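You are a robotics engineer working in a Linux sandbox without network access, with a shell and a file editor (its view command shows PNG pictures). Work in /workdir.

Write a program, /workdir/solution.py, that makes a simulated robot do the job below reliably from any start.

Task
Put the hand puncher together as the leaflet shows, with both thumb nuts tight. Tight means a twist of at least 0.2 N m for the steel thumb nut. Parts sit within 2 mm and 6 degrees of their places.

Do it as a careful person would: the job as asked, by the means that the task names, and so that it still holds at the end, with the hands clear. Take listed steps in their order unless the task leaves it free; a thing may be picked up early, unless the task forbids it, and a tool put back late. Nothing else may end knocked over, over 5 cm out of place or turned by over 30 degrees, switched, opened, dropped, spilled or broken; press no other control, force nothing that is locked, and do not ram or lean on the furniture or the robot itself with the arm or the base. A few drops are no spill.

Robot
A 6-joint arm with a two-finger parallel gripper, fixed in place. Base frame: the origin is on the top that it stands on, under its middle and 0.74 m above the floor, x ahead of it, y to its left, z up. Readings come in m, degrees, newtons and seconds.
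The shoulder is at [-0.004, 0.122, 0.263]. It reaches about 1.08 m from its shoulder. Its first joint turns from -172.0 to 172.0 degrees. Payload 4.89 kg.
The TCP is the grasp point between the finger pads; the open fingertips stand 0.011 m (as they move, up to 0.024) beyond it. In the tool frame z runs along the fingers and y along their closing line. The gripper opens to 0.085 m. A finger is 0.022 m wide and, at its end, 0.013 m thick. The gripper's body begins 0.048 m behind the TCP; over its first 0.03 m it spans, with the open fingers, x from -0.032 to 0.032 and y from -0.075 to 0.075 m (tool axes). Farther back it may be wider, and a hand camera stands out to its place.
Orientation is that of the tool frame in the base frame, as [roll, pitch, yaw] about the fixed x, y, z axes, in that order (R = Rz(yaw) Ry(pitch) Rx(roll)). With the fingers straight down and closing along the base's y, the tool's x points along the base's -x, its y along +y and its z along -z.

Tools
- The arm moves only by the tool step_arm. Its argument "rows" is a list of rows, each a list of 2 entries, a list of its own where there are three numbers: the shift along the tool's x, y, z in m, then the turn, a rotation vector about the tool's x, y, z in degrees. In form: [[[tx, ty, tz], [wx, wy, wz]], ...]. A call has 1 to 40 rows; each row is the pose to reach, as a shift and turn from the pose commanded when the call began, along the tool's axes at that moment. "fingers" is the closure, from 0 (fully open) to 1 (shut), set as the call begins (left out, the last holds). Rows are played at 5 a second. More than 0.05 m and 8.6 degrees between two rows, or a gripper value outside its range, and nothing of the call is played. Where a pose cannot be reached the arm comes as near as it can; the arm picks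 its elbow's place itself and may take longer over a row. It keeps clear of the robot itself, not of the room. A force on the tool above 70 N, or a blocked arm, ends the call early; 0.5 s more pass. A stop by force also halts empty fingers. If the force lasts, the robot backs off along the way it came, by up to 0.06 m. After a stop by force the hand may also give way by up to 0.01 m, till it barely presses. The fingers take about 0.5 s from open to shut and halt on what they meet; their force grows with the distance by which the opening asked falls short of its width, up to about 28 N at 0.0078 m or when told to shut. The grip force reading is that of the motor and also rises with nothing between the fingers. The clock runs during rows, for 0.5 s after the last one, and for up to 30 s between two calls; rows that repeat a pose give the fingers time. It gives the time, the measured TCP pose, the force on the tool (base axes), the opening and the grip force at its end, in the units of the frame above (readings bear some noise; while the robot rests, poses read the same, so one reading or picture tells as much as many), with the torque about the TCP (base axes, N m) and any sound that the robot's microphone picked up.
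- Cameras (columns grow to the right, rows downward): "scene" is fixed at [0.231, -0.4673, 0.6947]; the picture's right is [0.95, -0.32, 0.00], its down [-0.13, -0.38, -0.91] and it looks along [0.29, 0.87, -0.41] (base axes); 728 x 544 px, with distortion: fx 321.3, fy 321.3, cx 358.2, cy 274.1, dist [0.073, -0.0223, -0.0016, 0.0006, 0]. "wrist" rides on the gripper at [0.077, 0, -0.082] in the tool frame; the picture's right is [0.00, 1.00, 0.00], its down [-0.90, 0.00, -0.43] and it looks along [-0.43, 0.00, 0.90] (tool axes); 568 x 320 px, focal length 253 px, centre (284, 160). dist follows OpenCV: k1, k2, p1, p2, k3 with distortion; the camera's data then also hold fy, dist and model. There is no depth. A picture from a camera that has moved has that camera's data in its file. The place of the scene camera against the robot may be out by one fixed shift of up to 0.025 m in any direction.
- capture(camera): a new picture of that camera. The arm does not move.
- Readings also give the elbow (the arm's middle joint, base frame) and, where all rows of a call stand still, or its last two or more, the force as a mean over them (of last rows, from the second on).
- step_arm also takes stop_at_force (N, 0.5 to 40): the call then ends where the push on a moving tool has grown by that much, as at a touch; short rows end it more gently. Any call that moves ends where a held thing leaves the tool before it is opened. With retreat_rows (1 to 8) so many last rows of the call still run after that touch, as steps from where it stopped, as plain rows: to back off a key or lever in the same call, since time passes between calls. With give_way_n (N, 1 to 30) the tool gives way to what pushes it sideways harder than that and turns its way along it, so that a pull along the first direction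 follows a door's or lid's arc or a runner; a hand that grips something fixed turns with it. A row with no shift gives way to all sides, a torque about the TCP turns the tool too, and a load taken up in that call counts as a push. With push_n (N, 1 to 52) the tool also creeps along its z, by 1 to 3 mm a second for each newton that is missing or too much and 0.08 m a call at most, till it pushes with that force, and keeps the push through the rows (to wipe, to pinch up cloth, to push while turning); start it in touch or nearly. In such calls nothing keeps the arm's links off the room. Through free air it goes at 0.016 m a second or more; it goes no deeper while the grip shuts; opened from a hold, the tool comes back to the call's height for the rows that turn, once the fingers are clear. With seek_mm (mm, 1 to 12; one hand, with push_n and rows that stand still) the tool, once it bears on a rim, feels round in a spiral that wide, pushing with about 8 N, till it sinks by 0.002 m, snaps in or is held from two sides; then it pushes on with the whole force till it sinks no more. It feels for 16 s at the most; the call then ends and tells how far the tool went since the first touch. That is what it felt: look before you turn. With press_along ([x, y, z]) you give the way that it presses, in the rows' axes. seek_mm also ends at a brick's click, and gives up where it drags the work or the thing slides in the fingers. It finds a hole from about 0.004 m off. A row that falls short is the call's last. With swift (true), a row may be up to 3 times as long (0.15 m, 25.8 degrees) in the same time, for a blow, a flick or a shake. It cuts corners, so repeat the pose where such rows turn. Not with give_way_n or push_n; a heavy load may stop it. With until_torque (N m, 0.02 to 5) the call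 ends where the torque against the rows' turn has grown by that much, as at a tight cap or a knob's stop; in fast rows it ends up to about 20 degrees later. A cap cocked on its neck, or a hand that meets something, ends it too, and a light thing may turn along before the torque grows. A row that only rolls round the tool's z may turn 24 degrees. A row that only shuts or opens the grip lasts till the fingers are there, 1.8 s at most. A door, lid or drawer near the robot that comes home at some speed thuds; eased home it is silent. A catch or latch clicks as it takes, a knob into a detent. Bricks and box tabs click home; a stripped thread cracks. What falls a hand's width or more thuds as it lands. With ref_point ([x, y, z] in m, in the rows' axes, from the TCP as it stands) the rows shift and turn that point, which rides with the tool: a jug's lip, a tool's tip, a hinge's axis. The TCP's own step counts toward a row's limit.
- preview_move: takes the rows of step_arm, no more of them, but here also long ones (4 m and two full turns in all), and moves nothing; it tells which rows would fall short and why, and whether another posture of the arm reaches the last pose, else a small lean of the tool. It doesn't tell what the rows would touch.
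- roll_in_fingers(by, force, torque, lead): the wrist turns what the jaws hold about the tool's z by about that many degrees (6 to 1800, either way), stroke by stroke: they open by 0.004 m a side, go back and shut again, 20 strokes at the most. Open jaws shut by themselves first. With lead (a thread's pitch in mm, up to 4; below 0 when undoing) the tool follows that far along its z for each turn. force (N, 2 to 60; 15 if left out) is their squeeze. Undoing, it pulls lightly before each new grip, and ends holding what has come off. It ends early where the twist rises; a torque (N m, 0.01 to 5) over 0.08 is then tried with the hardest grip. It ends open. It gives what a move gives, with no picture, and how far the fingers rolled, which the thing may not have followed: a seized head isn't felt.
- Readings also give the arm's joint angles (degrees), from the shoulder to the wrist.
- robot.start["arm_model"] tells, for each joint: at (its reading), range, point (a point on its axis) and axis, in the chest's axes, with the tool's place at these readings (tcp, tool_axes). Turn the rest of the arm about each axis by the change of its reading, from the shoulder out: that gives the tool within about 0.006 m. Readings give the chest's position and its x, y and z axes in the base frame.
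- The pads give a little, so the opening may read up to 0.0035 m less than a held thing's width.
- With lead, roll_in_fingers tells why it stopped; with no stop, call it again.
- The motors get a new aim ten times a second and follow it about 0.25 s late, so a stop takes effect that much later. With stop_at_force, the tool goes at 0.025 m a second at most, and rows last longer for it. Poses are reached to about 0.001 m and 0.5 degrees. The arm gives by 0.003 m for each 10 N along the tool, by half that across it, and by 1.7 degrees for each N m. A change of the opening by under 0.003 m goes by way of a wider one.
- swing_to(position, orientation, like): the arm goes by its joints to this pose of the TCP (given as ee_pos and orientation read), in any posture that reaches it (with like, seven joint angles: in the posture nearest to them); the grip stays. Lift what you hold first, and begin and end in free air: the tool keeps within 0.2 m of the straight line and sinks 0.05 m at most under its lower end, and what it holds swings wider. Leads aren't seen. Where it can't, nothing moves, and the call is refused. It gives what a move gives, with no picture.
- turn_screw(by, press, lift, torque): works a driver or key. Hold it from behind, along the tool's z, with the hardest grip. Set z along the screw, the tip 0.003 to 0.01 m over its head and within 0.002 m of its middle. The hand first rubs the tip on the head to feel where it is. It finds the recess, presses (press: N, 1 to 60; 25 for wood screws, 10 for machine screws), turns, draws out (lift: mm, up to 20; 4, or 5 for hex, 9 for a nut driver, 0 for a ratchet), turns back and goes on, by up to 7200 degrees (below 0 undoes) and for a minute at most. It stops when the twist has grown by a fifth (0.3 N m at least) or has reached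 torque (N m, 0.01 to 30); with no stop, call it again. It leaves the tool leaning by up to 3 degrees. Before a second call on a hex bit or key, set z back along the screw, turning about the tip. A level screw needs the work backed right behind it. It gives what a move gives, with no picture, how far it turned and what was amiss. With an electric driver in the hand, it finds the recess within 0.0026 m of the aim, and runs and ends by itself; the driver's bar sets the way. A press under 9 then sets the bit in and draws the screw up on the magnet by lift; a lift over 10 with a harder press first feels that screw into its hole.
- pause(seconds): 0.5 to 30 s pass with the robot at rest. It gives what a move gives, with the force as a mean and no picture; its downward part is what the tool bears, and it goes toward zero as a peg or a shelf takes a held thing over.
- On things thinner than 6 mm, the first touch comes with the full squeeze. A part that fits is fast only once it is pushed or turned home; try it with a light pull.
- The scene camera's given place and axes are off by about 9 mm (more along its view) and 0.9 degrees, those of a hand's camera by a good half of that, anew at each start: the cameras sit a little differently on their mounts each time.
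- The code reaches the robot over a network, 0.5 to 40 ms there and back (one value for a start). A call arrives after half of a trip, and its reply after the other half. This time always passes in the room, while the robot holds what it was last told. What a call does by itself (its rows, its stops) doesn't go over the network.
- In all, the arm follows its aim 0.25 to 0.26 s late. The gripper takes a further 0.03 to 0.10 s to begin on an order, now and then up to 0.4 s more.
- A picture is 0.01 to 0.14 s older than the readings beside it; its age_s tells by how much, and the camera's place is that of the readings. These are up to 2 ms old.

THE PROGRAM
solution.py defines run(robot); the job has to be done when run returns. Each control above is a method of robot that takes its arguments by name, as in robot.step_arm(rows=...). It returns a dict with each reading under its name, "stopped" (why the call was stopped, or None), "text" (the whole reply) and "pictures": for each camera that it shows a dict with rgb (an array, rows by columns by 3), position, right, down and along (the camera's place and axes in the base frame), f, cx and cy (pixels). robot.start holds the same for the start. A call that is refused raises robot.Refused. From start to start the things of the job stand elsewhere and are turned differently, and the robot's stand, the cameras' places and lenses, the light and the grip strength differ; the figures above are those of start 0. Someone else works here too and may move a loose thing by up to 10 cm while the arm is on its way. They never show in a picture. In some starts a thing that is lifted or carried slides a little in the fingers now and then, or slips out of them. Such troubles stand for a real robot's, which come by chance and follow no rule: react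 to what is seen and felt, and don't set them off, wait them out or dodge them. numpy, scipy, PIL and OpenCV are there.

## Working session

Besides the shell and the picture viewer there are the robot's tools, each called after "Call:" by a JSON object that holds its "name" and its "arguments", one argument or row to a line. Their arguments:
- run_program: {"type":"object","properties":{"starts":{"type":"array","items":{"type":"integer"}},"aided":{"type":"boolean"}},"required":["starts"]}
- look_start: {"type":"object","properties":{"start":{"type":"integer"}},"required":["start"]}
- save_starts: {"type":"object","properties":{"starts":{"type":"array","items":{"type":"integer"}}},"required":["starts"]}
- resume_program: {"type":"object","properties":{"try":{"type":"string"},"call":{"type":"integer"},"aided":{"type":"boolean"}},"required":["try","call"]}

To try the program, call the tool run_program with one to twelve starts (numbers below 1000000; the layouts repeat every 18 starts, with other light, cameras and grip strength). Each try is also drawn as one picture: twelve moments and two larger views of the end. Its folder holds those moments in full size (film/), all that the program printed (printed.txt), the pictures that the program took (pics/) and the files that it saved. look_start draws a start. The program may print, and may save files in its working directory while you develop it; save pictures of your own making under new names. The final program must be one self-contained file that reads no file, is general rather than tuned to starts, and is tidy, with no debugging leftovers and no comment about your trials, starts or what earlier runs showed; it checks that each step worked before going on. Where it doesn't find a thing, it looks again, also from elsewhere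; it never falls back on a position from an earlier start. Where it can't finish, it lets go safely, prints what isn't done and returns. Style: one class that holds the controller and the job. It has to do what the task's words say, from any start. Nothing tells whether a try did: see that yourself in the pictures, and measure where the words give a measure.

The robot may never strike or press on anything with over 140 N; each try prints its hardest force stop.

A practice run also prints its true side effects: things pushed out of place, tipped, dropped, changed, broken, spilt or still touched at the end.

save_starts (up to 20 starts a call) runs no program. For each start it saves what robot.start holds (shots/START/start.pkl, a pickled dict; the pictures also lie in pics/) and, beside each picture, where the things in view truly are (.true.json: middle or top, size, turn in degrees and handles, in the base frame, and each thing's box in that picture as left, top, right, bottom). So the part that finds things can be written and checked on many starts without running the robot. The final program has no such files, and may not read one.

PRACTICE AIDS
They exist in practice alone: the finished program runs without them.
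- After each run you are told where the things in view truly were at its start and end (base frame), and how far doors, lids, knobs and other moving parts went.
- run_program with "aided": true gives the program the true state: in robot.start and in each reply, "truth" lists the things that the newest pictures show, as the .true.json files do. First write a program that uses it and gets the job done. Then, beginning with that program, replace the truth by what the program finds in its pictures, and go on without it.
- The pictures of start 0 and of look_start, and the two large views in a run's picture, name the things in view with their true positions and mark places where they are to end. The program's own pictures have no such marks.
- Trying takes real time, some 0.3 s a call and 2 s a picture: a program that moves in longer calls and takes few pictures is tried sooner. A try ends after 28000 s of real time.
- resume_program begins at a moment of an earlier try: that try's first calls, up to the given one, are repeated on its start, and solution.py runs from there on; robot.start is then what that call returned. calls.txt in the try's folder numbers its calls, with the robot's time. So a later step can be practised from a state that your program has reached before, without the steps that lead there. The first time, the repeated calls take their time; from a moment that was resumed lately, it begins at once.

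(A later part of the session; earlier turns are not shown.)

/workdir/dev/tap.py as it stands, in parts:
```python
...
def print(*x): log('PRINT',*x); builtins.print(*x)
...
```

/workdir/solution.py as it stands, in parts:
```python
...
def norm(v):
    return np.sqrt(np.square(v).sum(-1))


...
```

Call:
{"name": "run_program", "arguments": {
  "starts": [234,235,236,237,238,239,240,241,242,243]
}}

```text
start 234: the program ran to its end; ended at 1630 s after 621 calls; force stops 0; side effects: none; picture: runs/059_start234/film.png
truly, at the start (base frame, m): hand punch base middle [0.455, 0.092, 0.027], turned 171.0 degrees; stop strip middle [0.936, 0.107, 0.016], turned 177.0 degrees; guide bar middle [0.974, -0.001, 0.016], turned 162.0 degrees; punch die middle [0.801, -0.056, 0.009], turned -116.0 degrees; rubber spring middle [0.584, 0.0, 0.01], turned -10.0 degrees; punch pin middle [0.955, 0.212, 0.024], turned -128.0 degrees; punch die middle [1.091, 0.12, 0.009], turned -179.0 degrees; rubber spring middle [0.669, 0.119, 0.01], turned -77.0 degrees; punch pin middle [0.833, 0.209, 0.016], turned 176.0 degrees; steel thumb nut middle [0.692, -0.003, 0.008], turned 81.0 degrees; steel thumb nut middle [0.616, 0.134, 0.008], turned 78.0 degrees; punch parts board middle [0.895, 0.101, 0.021], turned 177.0 degrees
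truly, at the end (base frame, m): hand punch base middle [0.455, 0.092, 0.027], turned 170.0 degrees; stop strip middle [0.452, 0.079, 0.024], turned 171.0 degrees; guide bar middle [0.455, 0.089, 0.038], turned 170.0 degrees; punch die middle [0.491, 0.101, 0.02], turned -98.0 degrees; rubber spring middle [0.492, 0.101, 0.052], turned 5.0 degrees; punch pin middle [0.425, 0.113, 0.056], turned -137.0 degrees; punch die middle [0.423, 0.113, 0.02], turned 178.0 degrees; rubber spring middle [0.425, 0.113, 0.052], turned -86.0 degrees; punch pin middle [0.492, 0.101, 0.056], turned -165.0 degrees; steel thumb nut middle [0.374, 0.084, 0.052], turned 111.0 degrees; steel thumb nut middle [0.528, 0.057, 0.052], turned 84.0 degrees
truly, parts that move: plate cleaner flip lid turns from 0 (shut) to 140 (open) degrees: 125 at the start, 125 to 125 on the way, 125 at the end
Setback: the die is not between the fingers.
Setback: the die is no longer in the fingers.
Setback: the nut is no longer in the fingers.
The hand puncher is assembled and both nuts are tight.

start 235: the program ran to its end; ended at 1143 s after 415 calls; force stops 0; side effects: none; picture: runs/059_start235/film.png
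truly, at the start (base frame, m): hand punch base middle [0.49, 0.054, 0.027], turned 173.0 degrees; stop strip middle [0.997, 0.085, 0.015], turned -38.0 degrees; guide bar middle [0.934, -0.113, 0.014], turned 153.0 degrees; punch die middle [0.791, -0.079, 0.018], turned 62.0 degrees; rubber spring middle [0.78, -0.13, 0.01], turned 40.0 degrees; punch pin middle [0.527, -0.077, 0.024], turned 56.0 degrees; punch die middle [0.869, 0.126, 0.009], turned -144.0 degrees; rubber spring middle [0.612, -0.14, 0.01], turned 113.0 degrees; punch pin middle [0.65, -0.04, 0.014], turned -93.0 degrees; steel thumb nut middle [0.666, -0.105, 0.008], turned 69.0 degrees; steel thumb nut middle [0.793, 0.069, 0.017], turned -82.0 degrees; plate cleaner cap middle [0.5, -0.47, 0.231], turned -165.0 degrees; plate cleaner flip lid middle [0.508, -0.499, 0.254], turned to 125.0 degrees (shut 0.0, open 140.0); plate cleaner bottle middle [0.5, -0.47, 0.119], turned -165.0 degrees; large printing plate middle [0.226, -0.356, 0.0], turned -180.0 degrees
truly, at the end (base frame, m): hand punch base middle [0.49, 0.055, 0.027], turned 172.0 degrees; stop strip middle [0.488, 0.042, 0.024], turned 172.0 degrees; guide bar middle [0.489, 0.051, 0.038], turned 172.0 degrees; punch die middle [0.526, 0.064, 0.02], turned 74.0 degrees; rubber spring middle [0.459, 0.074, 0.052], turned 51.0 degrees; punch pin middle [0.526, 0.064, 0.056], turned 68.0 degrees; punch die middle [0.458, 0.075, 0.02], turned -151.0 degrees; rubber spring middle [0.525, 0.064, 0.052], turned 129.0 degrees; punch pin middle [0.459, 0.074, 0.056], turned -133.0 degrees; steel thumb nut middle [0.564, 0.022, 0.052], turned 60.0 degrees; steel thumb nut middle [0.409, 0.044, 0.052], turned -115.0 degrees
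truly, parts that move: plate cleaner flip lid turns from 0 (shut) to 140 (open) degrees: 125 at the start, 125 to 125 on the way, 125 at the end
The hand puncher is assembled and both nuts are tight.

start 236: the program ran to its end; ended at 1370 s after 501 calls; force stops 0; side effects: none; picture: runs/059_start236/film.png
truly, at the start (base frame, m): hand punch base middle [0.541, -0.181, 0.027], turned -40.0 degrees; stop strip middle [0.902, -0.59, 0.014], turned 135.0 degrees; guide bar middle [0.756, -0.559, 0.016], turned 135.0 degrees; punch die middle [0.744, -0.627, 0.009], turned -57.0 degrees; rubber spring middle [0.601, -0.418, 0.01], turned 167.0 degrees; punch pin middle [0.556, -0.448, 0.024], turned 158.0 degrees; punch die middle [0.646, -0.318, 0.009], turned 143.0 degrees; rubber spring middle [0.825, -0.489, 0.019], turned -92.0 degrees; punch pin middle [0.924, -0.497, 0.033], turned 89.0 degrees; steel thumb nut middle [0.584, -0.334, 0.008], turned 81.0 degrees; steel thumb nut middle [0.696, -0.242, 0.008], turned -34.0 degrees
truly, at the end (base frame, m): hand punch base middle [0.54, -0.181, 0.027], turned -40.0 degrees; guide bar middle [0.541, -0.178, 0.038], turned -40.0 degrees; rubber spring middle [0.504, -0.17, 0.052], turned -171.0 degrees; punch pin middle [0.556, -0.214, 0.056], turned 178.0 degrees; punch pin middle [0.504, -0.171, 0.056], turned 114.0 degrees; steel thumb nut middle [0.495, -0.114, 0.052], turned 177.0 degrees; steel thumb nut middle [0.614, -0.215, 0.052], turned -3.0 degrees
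Setback: the spring is not between the fingers.
The hand puncher is assembled and both nuts are tight.

start 237: the program ran to its end; ended at 1116 s after 401 calls; force stops 0; side effects: none; picture: runs/059_start237/film.png
truly, at the start (base frame, m): hand punch base middle [0.445, 0.005, 0.027], turned -162.0 degrees; stop strip middle [0.93, 0.017, 0.016], turned 180.0 degrees; guide bar middle [0.965, -0.087, 0.016], turned 175.0 degrees; punch die middle [0.928, 0.065, 0.018], turned -64.0 degrees; rubber spring middle [0.739, 0.126, 0.01], turned -54.0 degrees; punch pin middle [0.906, 0.127, 0.024], turned 117.0 degrees; punch die middle [1.113, 0.048, 0.009], turned -151.0 degrees; rubber spring middle [0.64, 0.124, 0.01], turned -109.0 degrees; punch pin middle [0.636, -0.094, 0.024], turned -41.0 degrees; steel thumb nut middle [0.642, -0.006, 0.008], turned 168.0 degrees; steel thumb nut middle [0.762, -0.144, 0.008], turned -23.0 degrees; punch parts board middle [0.89, 0.01, 0.021], turned 180.0 degrees; plate cleaner bottle middle [0.55, -0.47, 0.119], turned -165.0 degrees
truly, at the end (base frame, m): hand punch base middle [0.443, 0.007, 0.027], turned -163.0 degrees; stop strip middle [0.447, -0.005, 0.024], turned -163.0 degrees; guide bar middle [0.443, 0.004, 0.038], turned -163.0 degrees; rubber spring middle [0.405, 0.011, 0.052], turned -75.0 degrees; punch pin middle [0.406, 0.011, 0.056], turned 94.0 degrees; rubber spring middle [0.471, 0.032, 0.052], turned -131.0 degrees; punch pin middle [0.47, 0.031, 0.056], turned -24.0 degrees; steel thumb nut middle [0.524, 0.009, 0.052], turned 136.0 degrees; steel thumb nut middle [0.375, -0.037, 0.052], turned -85.0 degrees
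The hand puncher is assembled and both nuts are tight.

start 238: the program ran to its end; ended at 1322 s after 458 calls; force stops 0; side effects: none; picture: runs/059_start238/film.png
truly, at the start (base frame, m): hand punch base middle [0.493, 0.013, 0.027], turned -94.0 degrees; stop strip middle [0.88, 0.004, 0.016], turned 178.0 degrees; guide bar middle [0.985, -0.078, 0.016], turned 178.0 degrees; punch die middle [0.765, -0.208, 0.009], turned 43.0 degrees; rubber spring middle [0.797, -0.053, 0.019], turned 84.0 degrees; punch pin middle [0.792, 0.061, 0.033], turned 130.0 degrees; punch die middle [0.676, 0.121, 0.009], turned 46.0 degrees; rubber spring middle [1.027, 0.075, 0.01], turned -103.0 degrees; punch pin middle [0.65, -0.052, 0.024], turned 14.0 degrees; steel thumb nut middle [0.797, -0.149, 0.008], turned 170.0 degrees; steel thumb nut middle [0.623, -0.118, 0.008], turned -34.0 degrees
truly, at the end (base frame, m): hand punch base middle [0.49, 0.013, 0.027], turned -94.0 degrees; stop strip middle [0.502, 0.013, 0.024], turned -94.0 degrees; guide bar middle [0.493, 0.014, 0.038], turned -94.0 degrees; rubber spring middle [0.478, 0.049, 0.052], turned 78.0 degrees; punch pin middle [0.472, -0.018, 0.056], turned 115.0 degrees; rubber spring middle [0.473, -0.019, 0.052], turned -105.0 degrees; punch pin middle [0.478, 0.049, 0.056], turned 23.0 degrees; steel thumb nut middle [0.507, -0.066, 0.052], turned -127.0 degrees; steel thumb nut middle [0.518, 0.09, 0.052], turned -30.0 degrees
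truly, parts that move: plate cleaner flip lid turns from 0 (shut) to 140 (open) degrees: 125 at the start, 125 to 125 on the way, 125 at the end
Setback: the spring is no longer in the fingers.
The hand puncher is assembled and both nuts are tight.

start 239: the program ran to its end; ended at 1615 s after 641 calls; force stops 0; side effects: none; picture: runs/059_start239/film.png
truly, at the start (base frame, m): hand punch base middle [0.546, 0.025, 0.027], turned -90.0 degrees; stop strip middle [1.054, 0.066, 0.012], turned -173.0 degrees; guide bar middle [0.929, -0.125, 0.012], turned -9.0 degrees; punch die middle [0.804, -0.114, 0.009], turned 95.0 degrees; rubber spring middle [0.866, 0.051, 0.019], turned 155.0 degrees; punch pin middle [0.776, -0.04, 0.033], turned -70.0 degrees; punch die middle [0.971, 0.008, 0.018], turned 83.0 degrees; rubber spring middle [0.836, -0.021, 0.019], turned 111.0 degrees; punch pin middle [0.639, -0.077, 0.024], turned 161.0 degrees; steel thumb nut middle [0.793, 0.052, 0.017], turned 72.0 degrees; steel thumb nut middle [0.911, -0.031, 0.017], turned 111.0 degrees
truly, at the end (base frame, m): hand punch base middle [0.544, 0.025, 0.027], turned -90.0 degrees; stop strip middle [0.557, 0.025, 0.025], turned -90.0 degrees; guide bar middle [0.547, 0.025, 0.038], turned -90.0 degrees; rubber spring middle [0.529, -0.009, 0.052], turned 142.0 degrees; punch pin middle [0.528, -0.009, 0.056], turned -48.0 degrees; rubber spring middle [0.528, 0.059, 0.052], turned 119.0 degrees; punch pin middle [0.529, 0.059, 0.056], turned 171.0 degrees; steel thumb nut middle [0.565, 0.103, 0.052], turned 62.0 degrees; steel thumb nut middle [0.566, -0.053, 0.052], turned 77.0 degrees
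truly, parts that move: plate cleaner flip lid turns from 0 (shut) to 140 (open) degrees: 125 at the start, 125 to 125 on the way, 125 at the end
Setback: the die is no longer in the fingers.
Setback: the strip is not between the fingers.
Setback: the strip is no longer in the fingers.
Setback: the bar is no longer in the fingers.
The hand puncher is assembled and both nuts are tight.

start 240: the program ran to its end; ended at 1704 s after 700 calls; force stops 0; side effects: none; picture: runs/059_start240/film.png
truly, at the start (base frame, m): hand punch base middle [0.486, -0.025, 0.027], turned 122.0 degrees; stop strip middle [0.953, 0.035, 0.016], turned -178.0 degrees; guide bar middle [0.955, -0.043, 0.016], turned -178.0 degrees; punch die middle [0.908, -0.141, 0.009], turned -157.0 degrees; rubber spring middle [0.724, 0.053, 0.01], turned -43.0 degrees; punch pin middle [0.7, 0.105, 0.024], turned 149.0 degrees; punch die middle [1.101, 0.108, 0.009], turned -56.0 degrees; rubber spring middle [0.61, 0.088, 0.01], turned -105.0 degrees; punch pin middle [0.768, -0.117, 0.024], turned -179.0 degrees; steel thumb nut middle [0.642, 0.041, 0.008], turned -144.0 degrees; steel thumb nut middle [0.853, -0.154, 0.008], turned -90.0 degrees
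truly, at the end (base frame, m): hand punch base middle [0.483, -0.026, 0.027], turned 121.0 degrees; stop strip middle [0.473, -0.033, 0.024], turned 121.0 degrees; guide bar middle [0.48, -0.027, 0.038], turned 121.0 degrees; rubber spring middle [0.478, 0.011, 0.052], turned -63.0 degrees; punch pin middle [0.513, -0.046, 0.056], turned 4.0 degrees; rubber spring middle [0.514, -0.046, 0.052], turned -132.0 degrees; punch pin middle [0.478, 0.011, 0.056], turned -178.0 degrees; steel thumb nut middle [0.505, -0.104, 0.052], turned -149.0 degrees; steel thumb nut middle [0.424, 0.03, 0.052], turned -36.0 degrees; plate cleaner cap middle [0.55, -0.47, 0.231], turned -165.0 degrees; plate cleaner flip lid middle [0.558, -0.499, 0.254], turned to 125.0 degrees (shut 0.0, open 140.0); plate cleaner bottle middle [0.55, -0.47, 0.119], turned -165.0 degrees
truly, parts that move: plate cleaner flip lid turns from 0 (shut) to 140 (open) degrees: 125 at the start, 125 to 125 on the way, 125 at the end
Setback: the pin is no longer in the fingers.
Setback: the pin is not between the fingers.
Setback: the pin does not sit in its place.
The hand puncher is assembled and both nuts are tight.

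start 241: the program ran to its end; ended at 1144 s after 413 calls; force stops 0; side effects: none; picture: runs/059_start241/film.png
truly, at the start (base frame, m): hand punch base middle [0.484, 0.069, 0.027], turned 16.0 degrees; stop strip middle [0.986, -0.139, 0.007], turned -178.0 degrees; guide bar middle [0.936, -0.038, 0.016], turned 176.0 degrees; punch die middle [0.742, 0.058, 0.012], turned -110.0 degrees; rubber spring middle [0.912, 0.034, 0.019], turned -71.0 degrees; punch pin middle [0.662, -0.028, 0.024], turned -137.0 degrees; punch die middle [1.113, 0.06, 0.009], turned -83.0 degrees; rubber spring middle [0.591, -0.144, 0.01], turned 102.0 degrees; punch pin middle [0.54, -0.05, 0.024], turned -72.0 degrees; steel thumb nut middle [0.719, -0.044, 0.008], turned -156.0 degrees; steel thumb nut middle [0.834, -0.127, 0.008], turned 2.0 degrees
truly, at the end (base frame, m): hand punch base middle [0.483, 0.07, 0.027], turned 17.0 degrees; stop strip middle [0.48, 0.082, 0.024], turned 16.0 degrees; guide bar middle [0.483, 0.073, 0.038], turned 16.0 degrees; rubber spring middle [0.52, 0.065, 0.052], turned -74.0 degrees; punch pin middle [0.52, 0.065, 0.056], turned -120.0 degrees; rubber spring middle [0.454, 0.045, 0.052], turned 119.0 degrees; punch pin middle [0.455, 0.045, 0.056], turned -55.0 degrees; steel thumb nut middle [0.402, 0.069, 0.052], turned -82.0 degrees; steel thumb nut middle [0.552, 0.113, 0.052], turned 32.0 degrees
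truly, parts that move: plate cleaner flip lid turns from 0 (shut) to 140 (open) degrees: 125 at the start, 125 to 125 on the way, 125 at the end
The hand puncher is assembled and both nuts are tight.

start 242: the program ran to its end; ended at 1369 s after 513 calls; force stops 0; side effects: none; picture: runs/059_start242/film.png
truly, at the start (base frame, m): hand punch base middle [0.559, 0.039, 0.027], turned -179.0 degrees; stop strip middle [0.93, 0.017, 0.016], turned 180.0 degrees; guide bar middle [0.93, -0.061, 0.016], turned 180.0 degrees; punch die middle [0.815, -0.129, 0.009], turned -104.0 degrees; rubber spring middle [0.663, -0.073, 0.01], turned -152.0 degrees; punch pin middle [0.704, -0.145, 0.024], turned 72.0 degrees; punch die middle [1.063, -0.02, 0.009], turned 4.0 degrees; rubber spring middle [0.675, 0.122, 0.01], turned -78.0 degrees; punch pin middle [0.939, 0.105, 0.033], turned 131.0 degrees; steel thumb nut middle [0.535, -0.055, 0.008], turned -6.0 degrees; steel thumb nut middle [0.716, -0.092, 0.008], turned -46.0 degrees
truly, at the end (base frame, m): hand punch base middle [0.557, 0.041, 0.027], turned -180.0 degrees; stop strip middle [0.558, 0.028, 0.024], turned -180.0 degrees; guide bar middle [0.558, 0.038, 0.038], turned -180.0 degrees; rubber spring middle [0.523, 0.056, 0.052], turned -154.0 degrees; punch pin middle [0.592, 0.056, 0.056], turned 92.0 degrees; punch pin middle [0.523, 0.056, 0.056], turned 131.0 degrees; steel thumb nut middle [0.635, 0.019, 0.052], turned -111.0 degrees; steel thumb nut middle [0.479, 0.018, 0.052], turned -70.0 degrees
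truly, parts that move: plate cleaner flip lid turns from 0 (shut) to 140 (open) degrees: 125 at the start, 125 to 125 on the way, 125 at the end
Setback: the die is no longer in the fingers.
Setback: the nut is no longer in the fingers.
The hand puncher is assembled and both nuts are tight.

start 243: the program ran to its end; ended at 1194 s after 424 calls; force stops 0; side effects: none; picture: runs/059_start243/film.png
truly, at the start (base frame, m): hand punch base middle [0.526, -0.163, 0.027], turned 106.0 degrees; stop strip middle [0.811, -0.504, 0.016], turned 135.0 degrees; guide bar middle [0.729, -0.594, 0.014], turned -42.0 degrees; punch die middle [0.879, -0.626, 0.009], turned -162.0 degrees; rubber spring middle [0.589, -0.326, 0.01], turned -49.0 degrees; punch pin middle [0.585, -0.499, 0.024], turned 5.0 degrees; punch die middle [0.938, -0.563, 0.011], turned -139.0 degrees; rubber spring middle [0.643, -0.38, 0.01], turned 112.0 degrees; punch pin middle [0.487, -0.299, 0.024], turned -31.0 degrees; steel thumb nut middle [0.745, -0.284, 0.008], turned -43.0 degrees; steel thumb nut middle [0.416, -0.369, 0.008], turned 9.0 degrees; plate cleaner cap middle [0.198, -0.58, 0.231], turned 150.0 degrees; plate cleaner bottle middle [0.198, -0.58, 0.119], turned 150.0 degrees; large printing plate middle [0.084, -0.305, 0.0], turned 135.0 degrees; leaflet middle [0.533, -0.66, 0.133], turned 131.0 degrees
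truly, at the end (base frame, m): hand punch base middle [0.524, -0.163, 0.027], turned 106.0 degrees; stop strip middle [0.512, -0.167, 0.024], turned 106.0 degrees; guide bar middle [0.522, -0.164, 0.038], turned 106.0 degrees; rubber spring middle [0.548, -0.193, 0.052], turned -42.0 degrees; punch pin middle [0.53, -0.127, 0.056], turned 29.0 degrees; rubber spring middle [0.53, -0.127, 0.052], turned 120.0 degrees; punch pin middle [0.548, -0.193, 0.056], turned -25.0 degrees; steel thumb nut middle [0.481, -0.094, 0.052], turned -39.0 degrees; steel thumb nut middle [0.524, -0.244, 0.052], turned 1.0 degrees
The hand puncher is assembled and both nuts are tight.
```

```bash
cd /workdir; cmp solution.py runs/059_start234/solution.py && echo tested-file; python3 - <<'E'
import numpy as np,cv2,glob
D={234:((455,92,170),dict(strip=[(452,79)],bar=[(455,89)],p=[(491,101),(492,101),(425,113),(423,113)],nut=[(374,84),(528,57)])),
235:((490,55,172),dict(strip=[(488,42)],bar=[(489,51)],p=[(526,64),(459,74),(458,75),(525,64)],nut=[(564,22),(409,44)])),
236:((540,-181,-40),dict(bar=[(541,-178)],p=[(504,-170),(556,-214),(504,-171)],nut=[(495,-114),(614,-215)])),
237:((443,7,-163),dict(strip=[(447,-5)],bar=[(443,4)],p=[(405,11),(406,11),(471,32),(470,31)],nut=[(524,9),(375,-37)])),
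238:((490,13,-94),dict(strip=[(502,13)],bar=[(493,14)],p=[(478,49),(472,-18),(473,-19)],nut=[(507,-66),(518,90)])),
239:((544,25,-90),dict(strip=[(557,25)],bar=[(547,25)],p=[(529,-9),(528,-9),(528,59),(529,59)],nut=[(565,103),(566,-53)])),
240:((483,-26,121),dict(strip=[(473,-33)],bar=[(480,-27)],p=[(478,11),(513,-46),(514,-46)],nut=[(505,-104),(424,30)])),
241:((483,70,17),dict(strip=[(480,82)],bar=[(483,73)],p=[(520,65),(454,45),(455,45)],nut=[(402,69),(552,113)])),
242:((557,41,-180),dict(strip=[(558,28)],bar=[(558,38)],p=[(523,56),(592,56)],nut=[(635,19),(479,18)])),
243:((524,-163,106),dict(strip=[(512,-167)],bar=[(522,-164)],p=[(548,-193),(530,-127)],nut=[(481,-94),(524,-244)]))}
G=dict(strip=(0,12.5),bar=(0,3.6),p=(34,-15),nut=(78,22)); ims=[]
for s,((x,y,a),P) in D.items():
    a=np.radians(a); R=np.array([[np.cos(a),-np.sin(a)],[np.sin(a),np.cos(a)]]); o={}
    for k,v in P.items():
        l=(np.array(v)-[x,y])@R; l[:,0]=abs(l[:,0]); o[k]=round(float(np.linalg.norm(l-G[k],axis=1).max()),1)
    print(s,o)
    f=sorted(glob.glob(f'runs/059_start{s}/pics/*_wrist.png'),key=lambda f:int(f.split('/')[-1].split('_')[0]))
    im=cv2.imread(f[-5]); cv2.putText(im,str(s),(4,22),0,.8,(0,255,255),2); ims.append(im)
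cv2.imwrite('dev/a.png',np.vstack([np.hstack(ims[i:i+2]) for i in range(0,10,2)]))
E
```

```text
tested-file
234 {'strip': 1.1, 'bar': 0.8, 'p': 1.2, 'nut': 0.4}
235 {'strip': 0.7, 'bar': 0.7, 'p': 1.4, 'nut': 0.7}
236 {'bar': 1.3, 'p': 0.7, 'nut': 0.7}
237 {'strip': 0.3, 'bar': 1.1, 'p': 1.2, 'nut': 0.2}
238 {'strip': 1.0, 'bar': 1.4, 'p': 2.0, 'nut': 0.9}
239 {'strip': 0.5, 'bar': 0.6, 'p': 1.0, 'nut': 1.0}
240 {'strip': 0.9, 'bar': 0.9, 'p': 1.6, 'nut': 0.7}
241 {'strip': 0.7, 'bar': 1.1, 'p': 1.1, 'nut': 1.2}
242 {'strip': 1.1, 'bar': 1.2, 'p': 1.0, 'nut': 1.0}
243 {'strip': 0.6, 'bar': 1.5, 'p': 1.5, 'nut': 0.4}
```

View /workdir/dev/a.png

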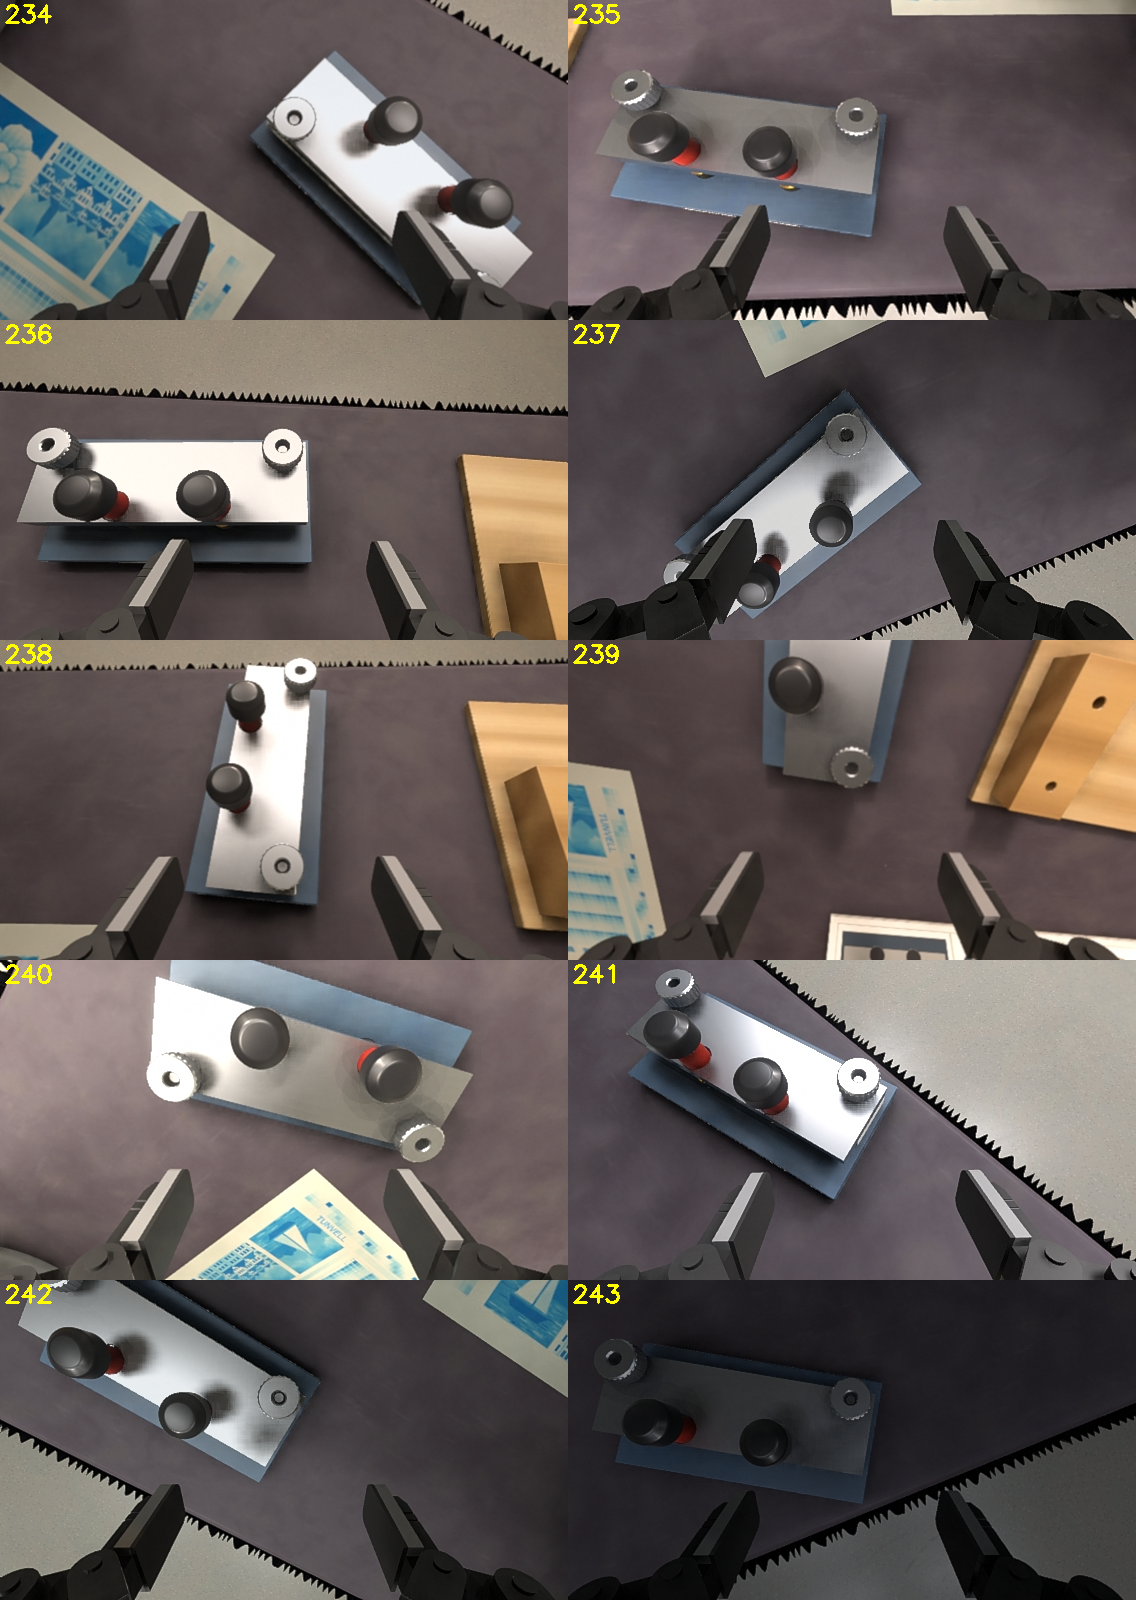

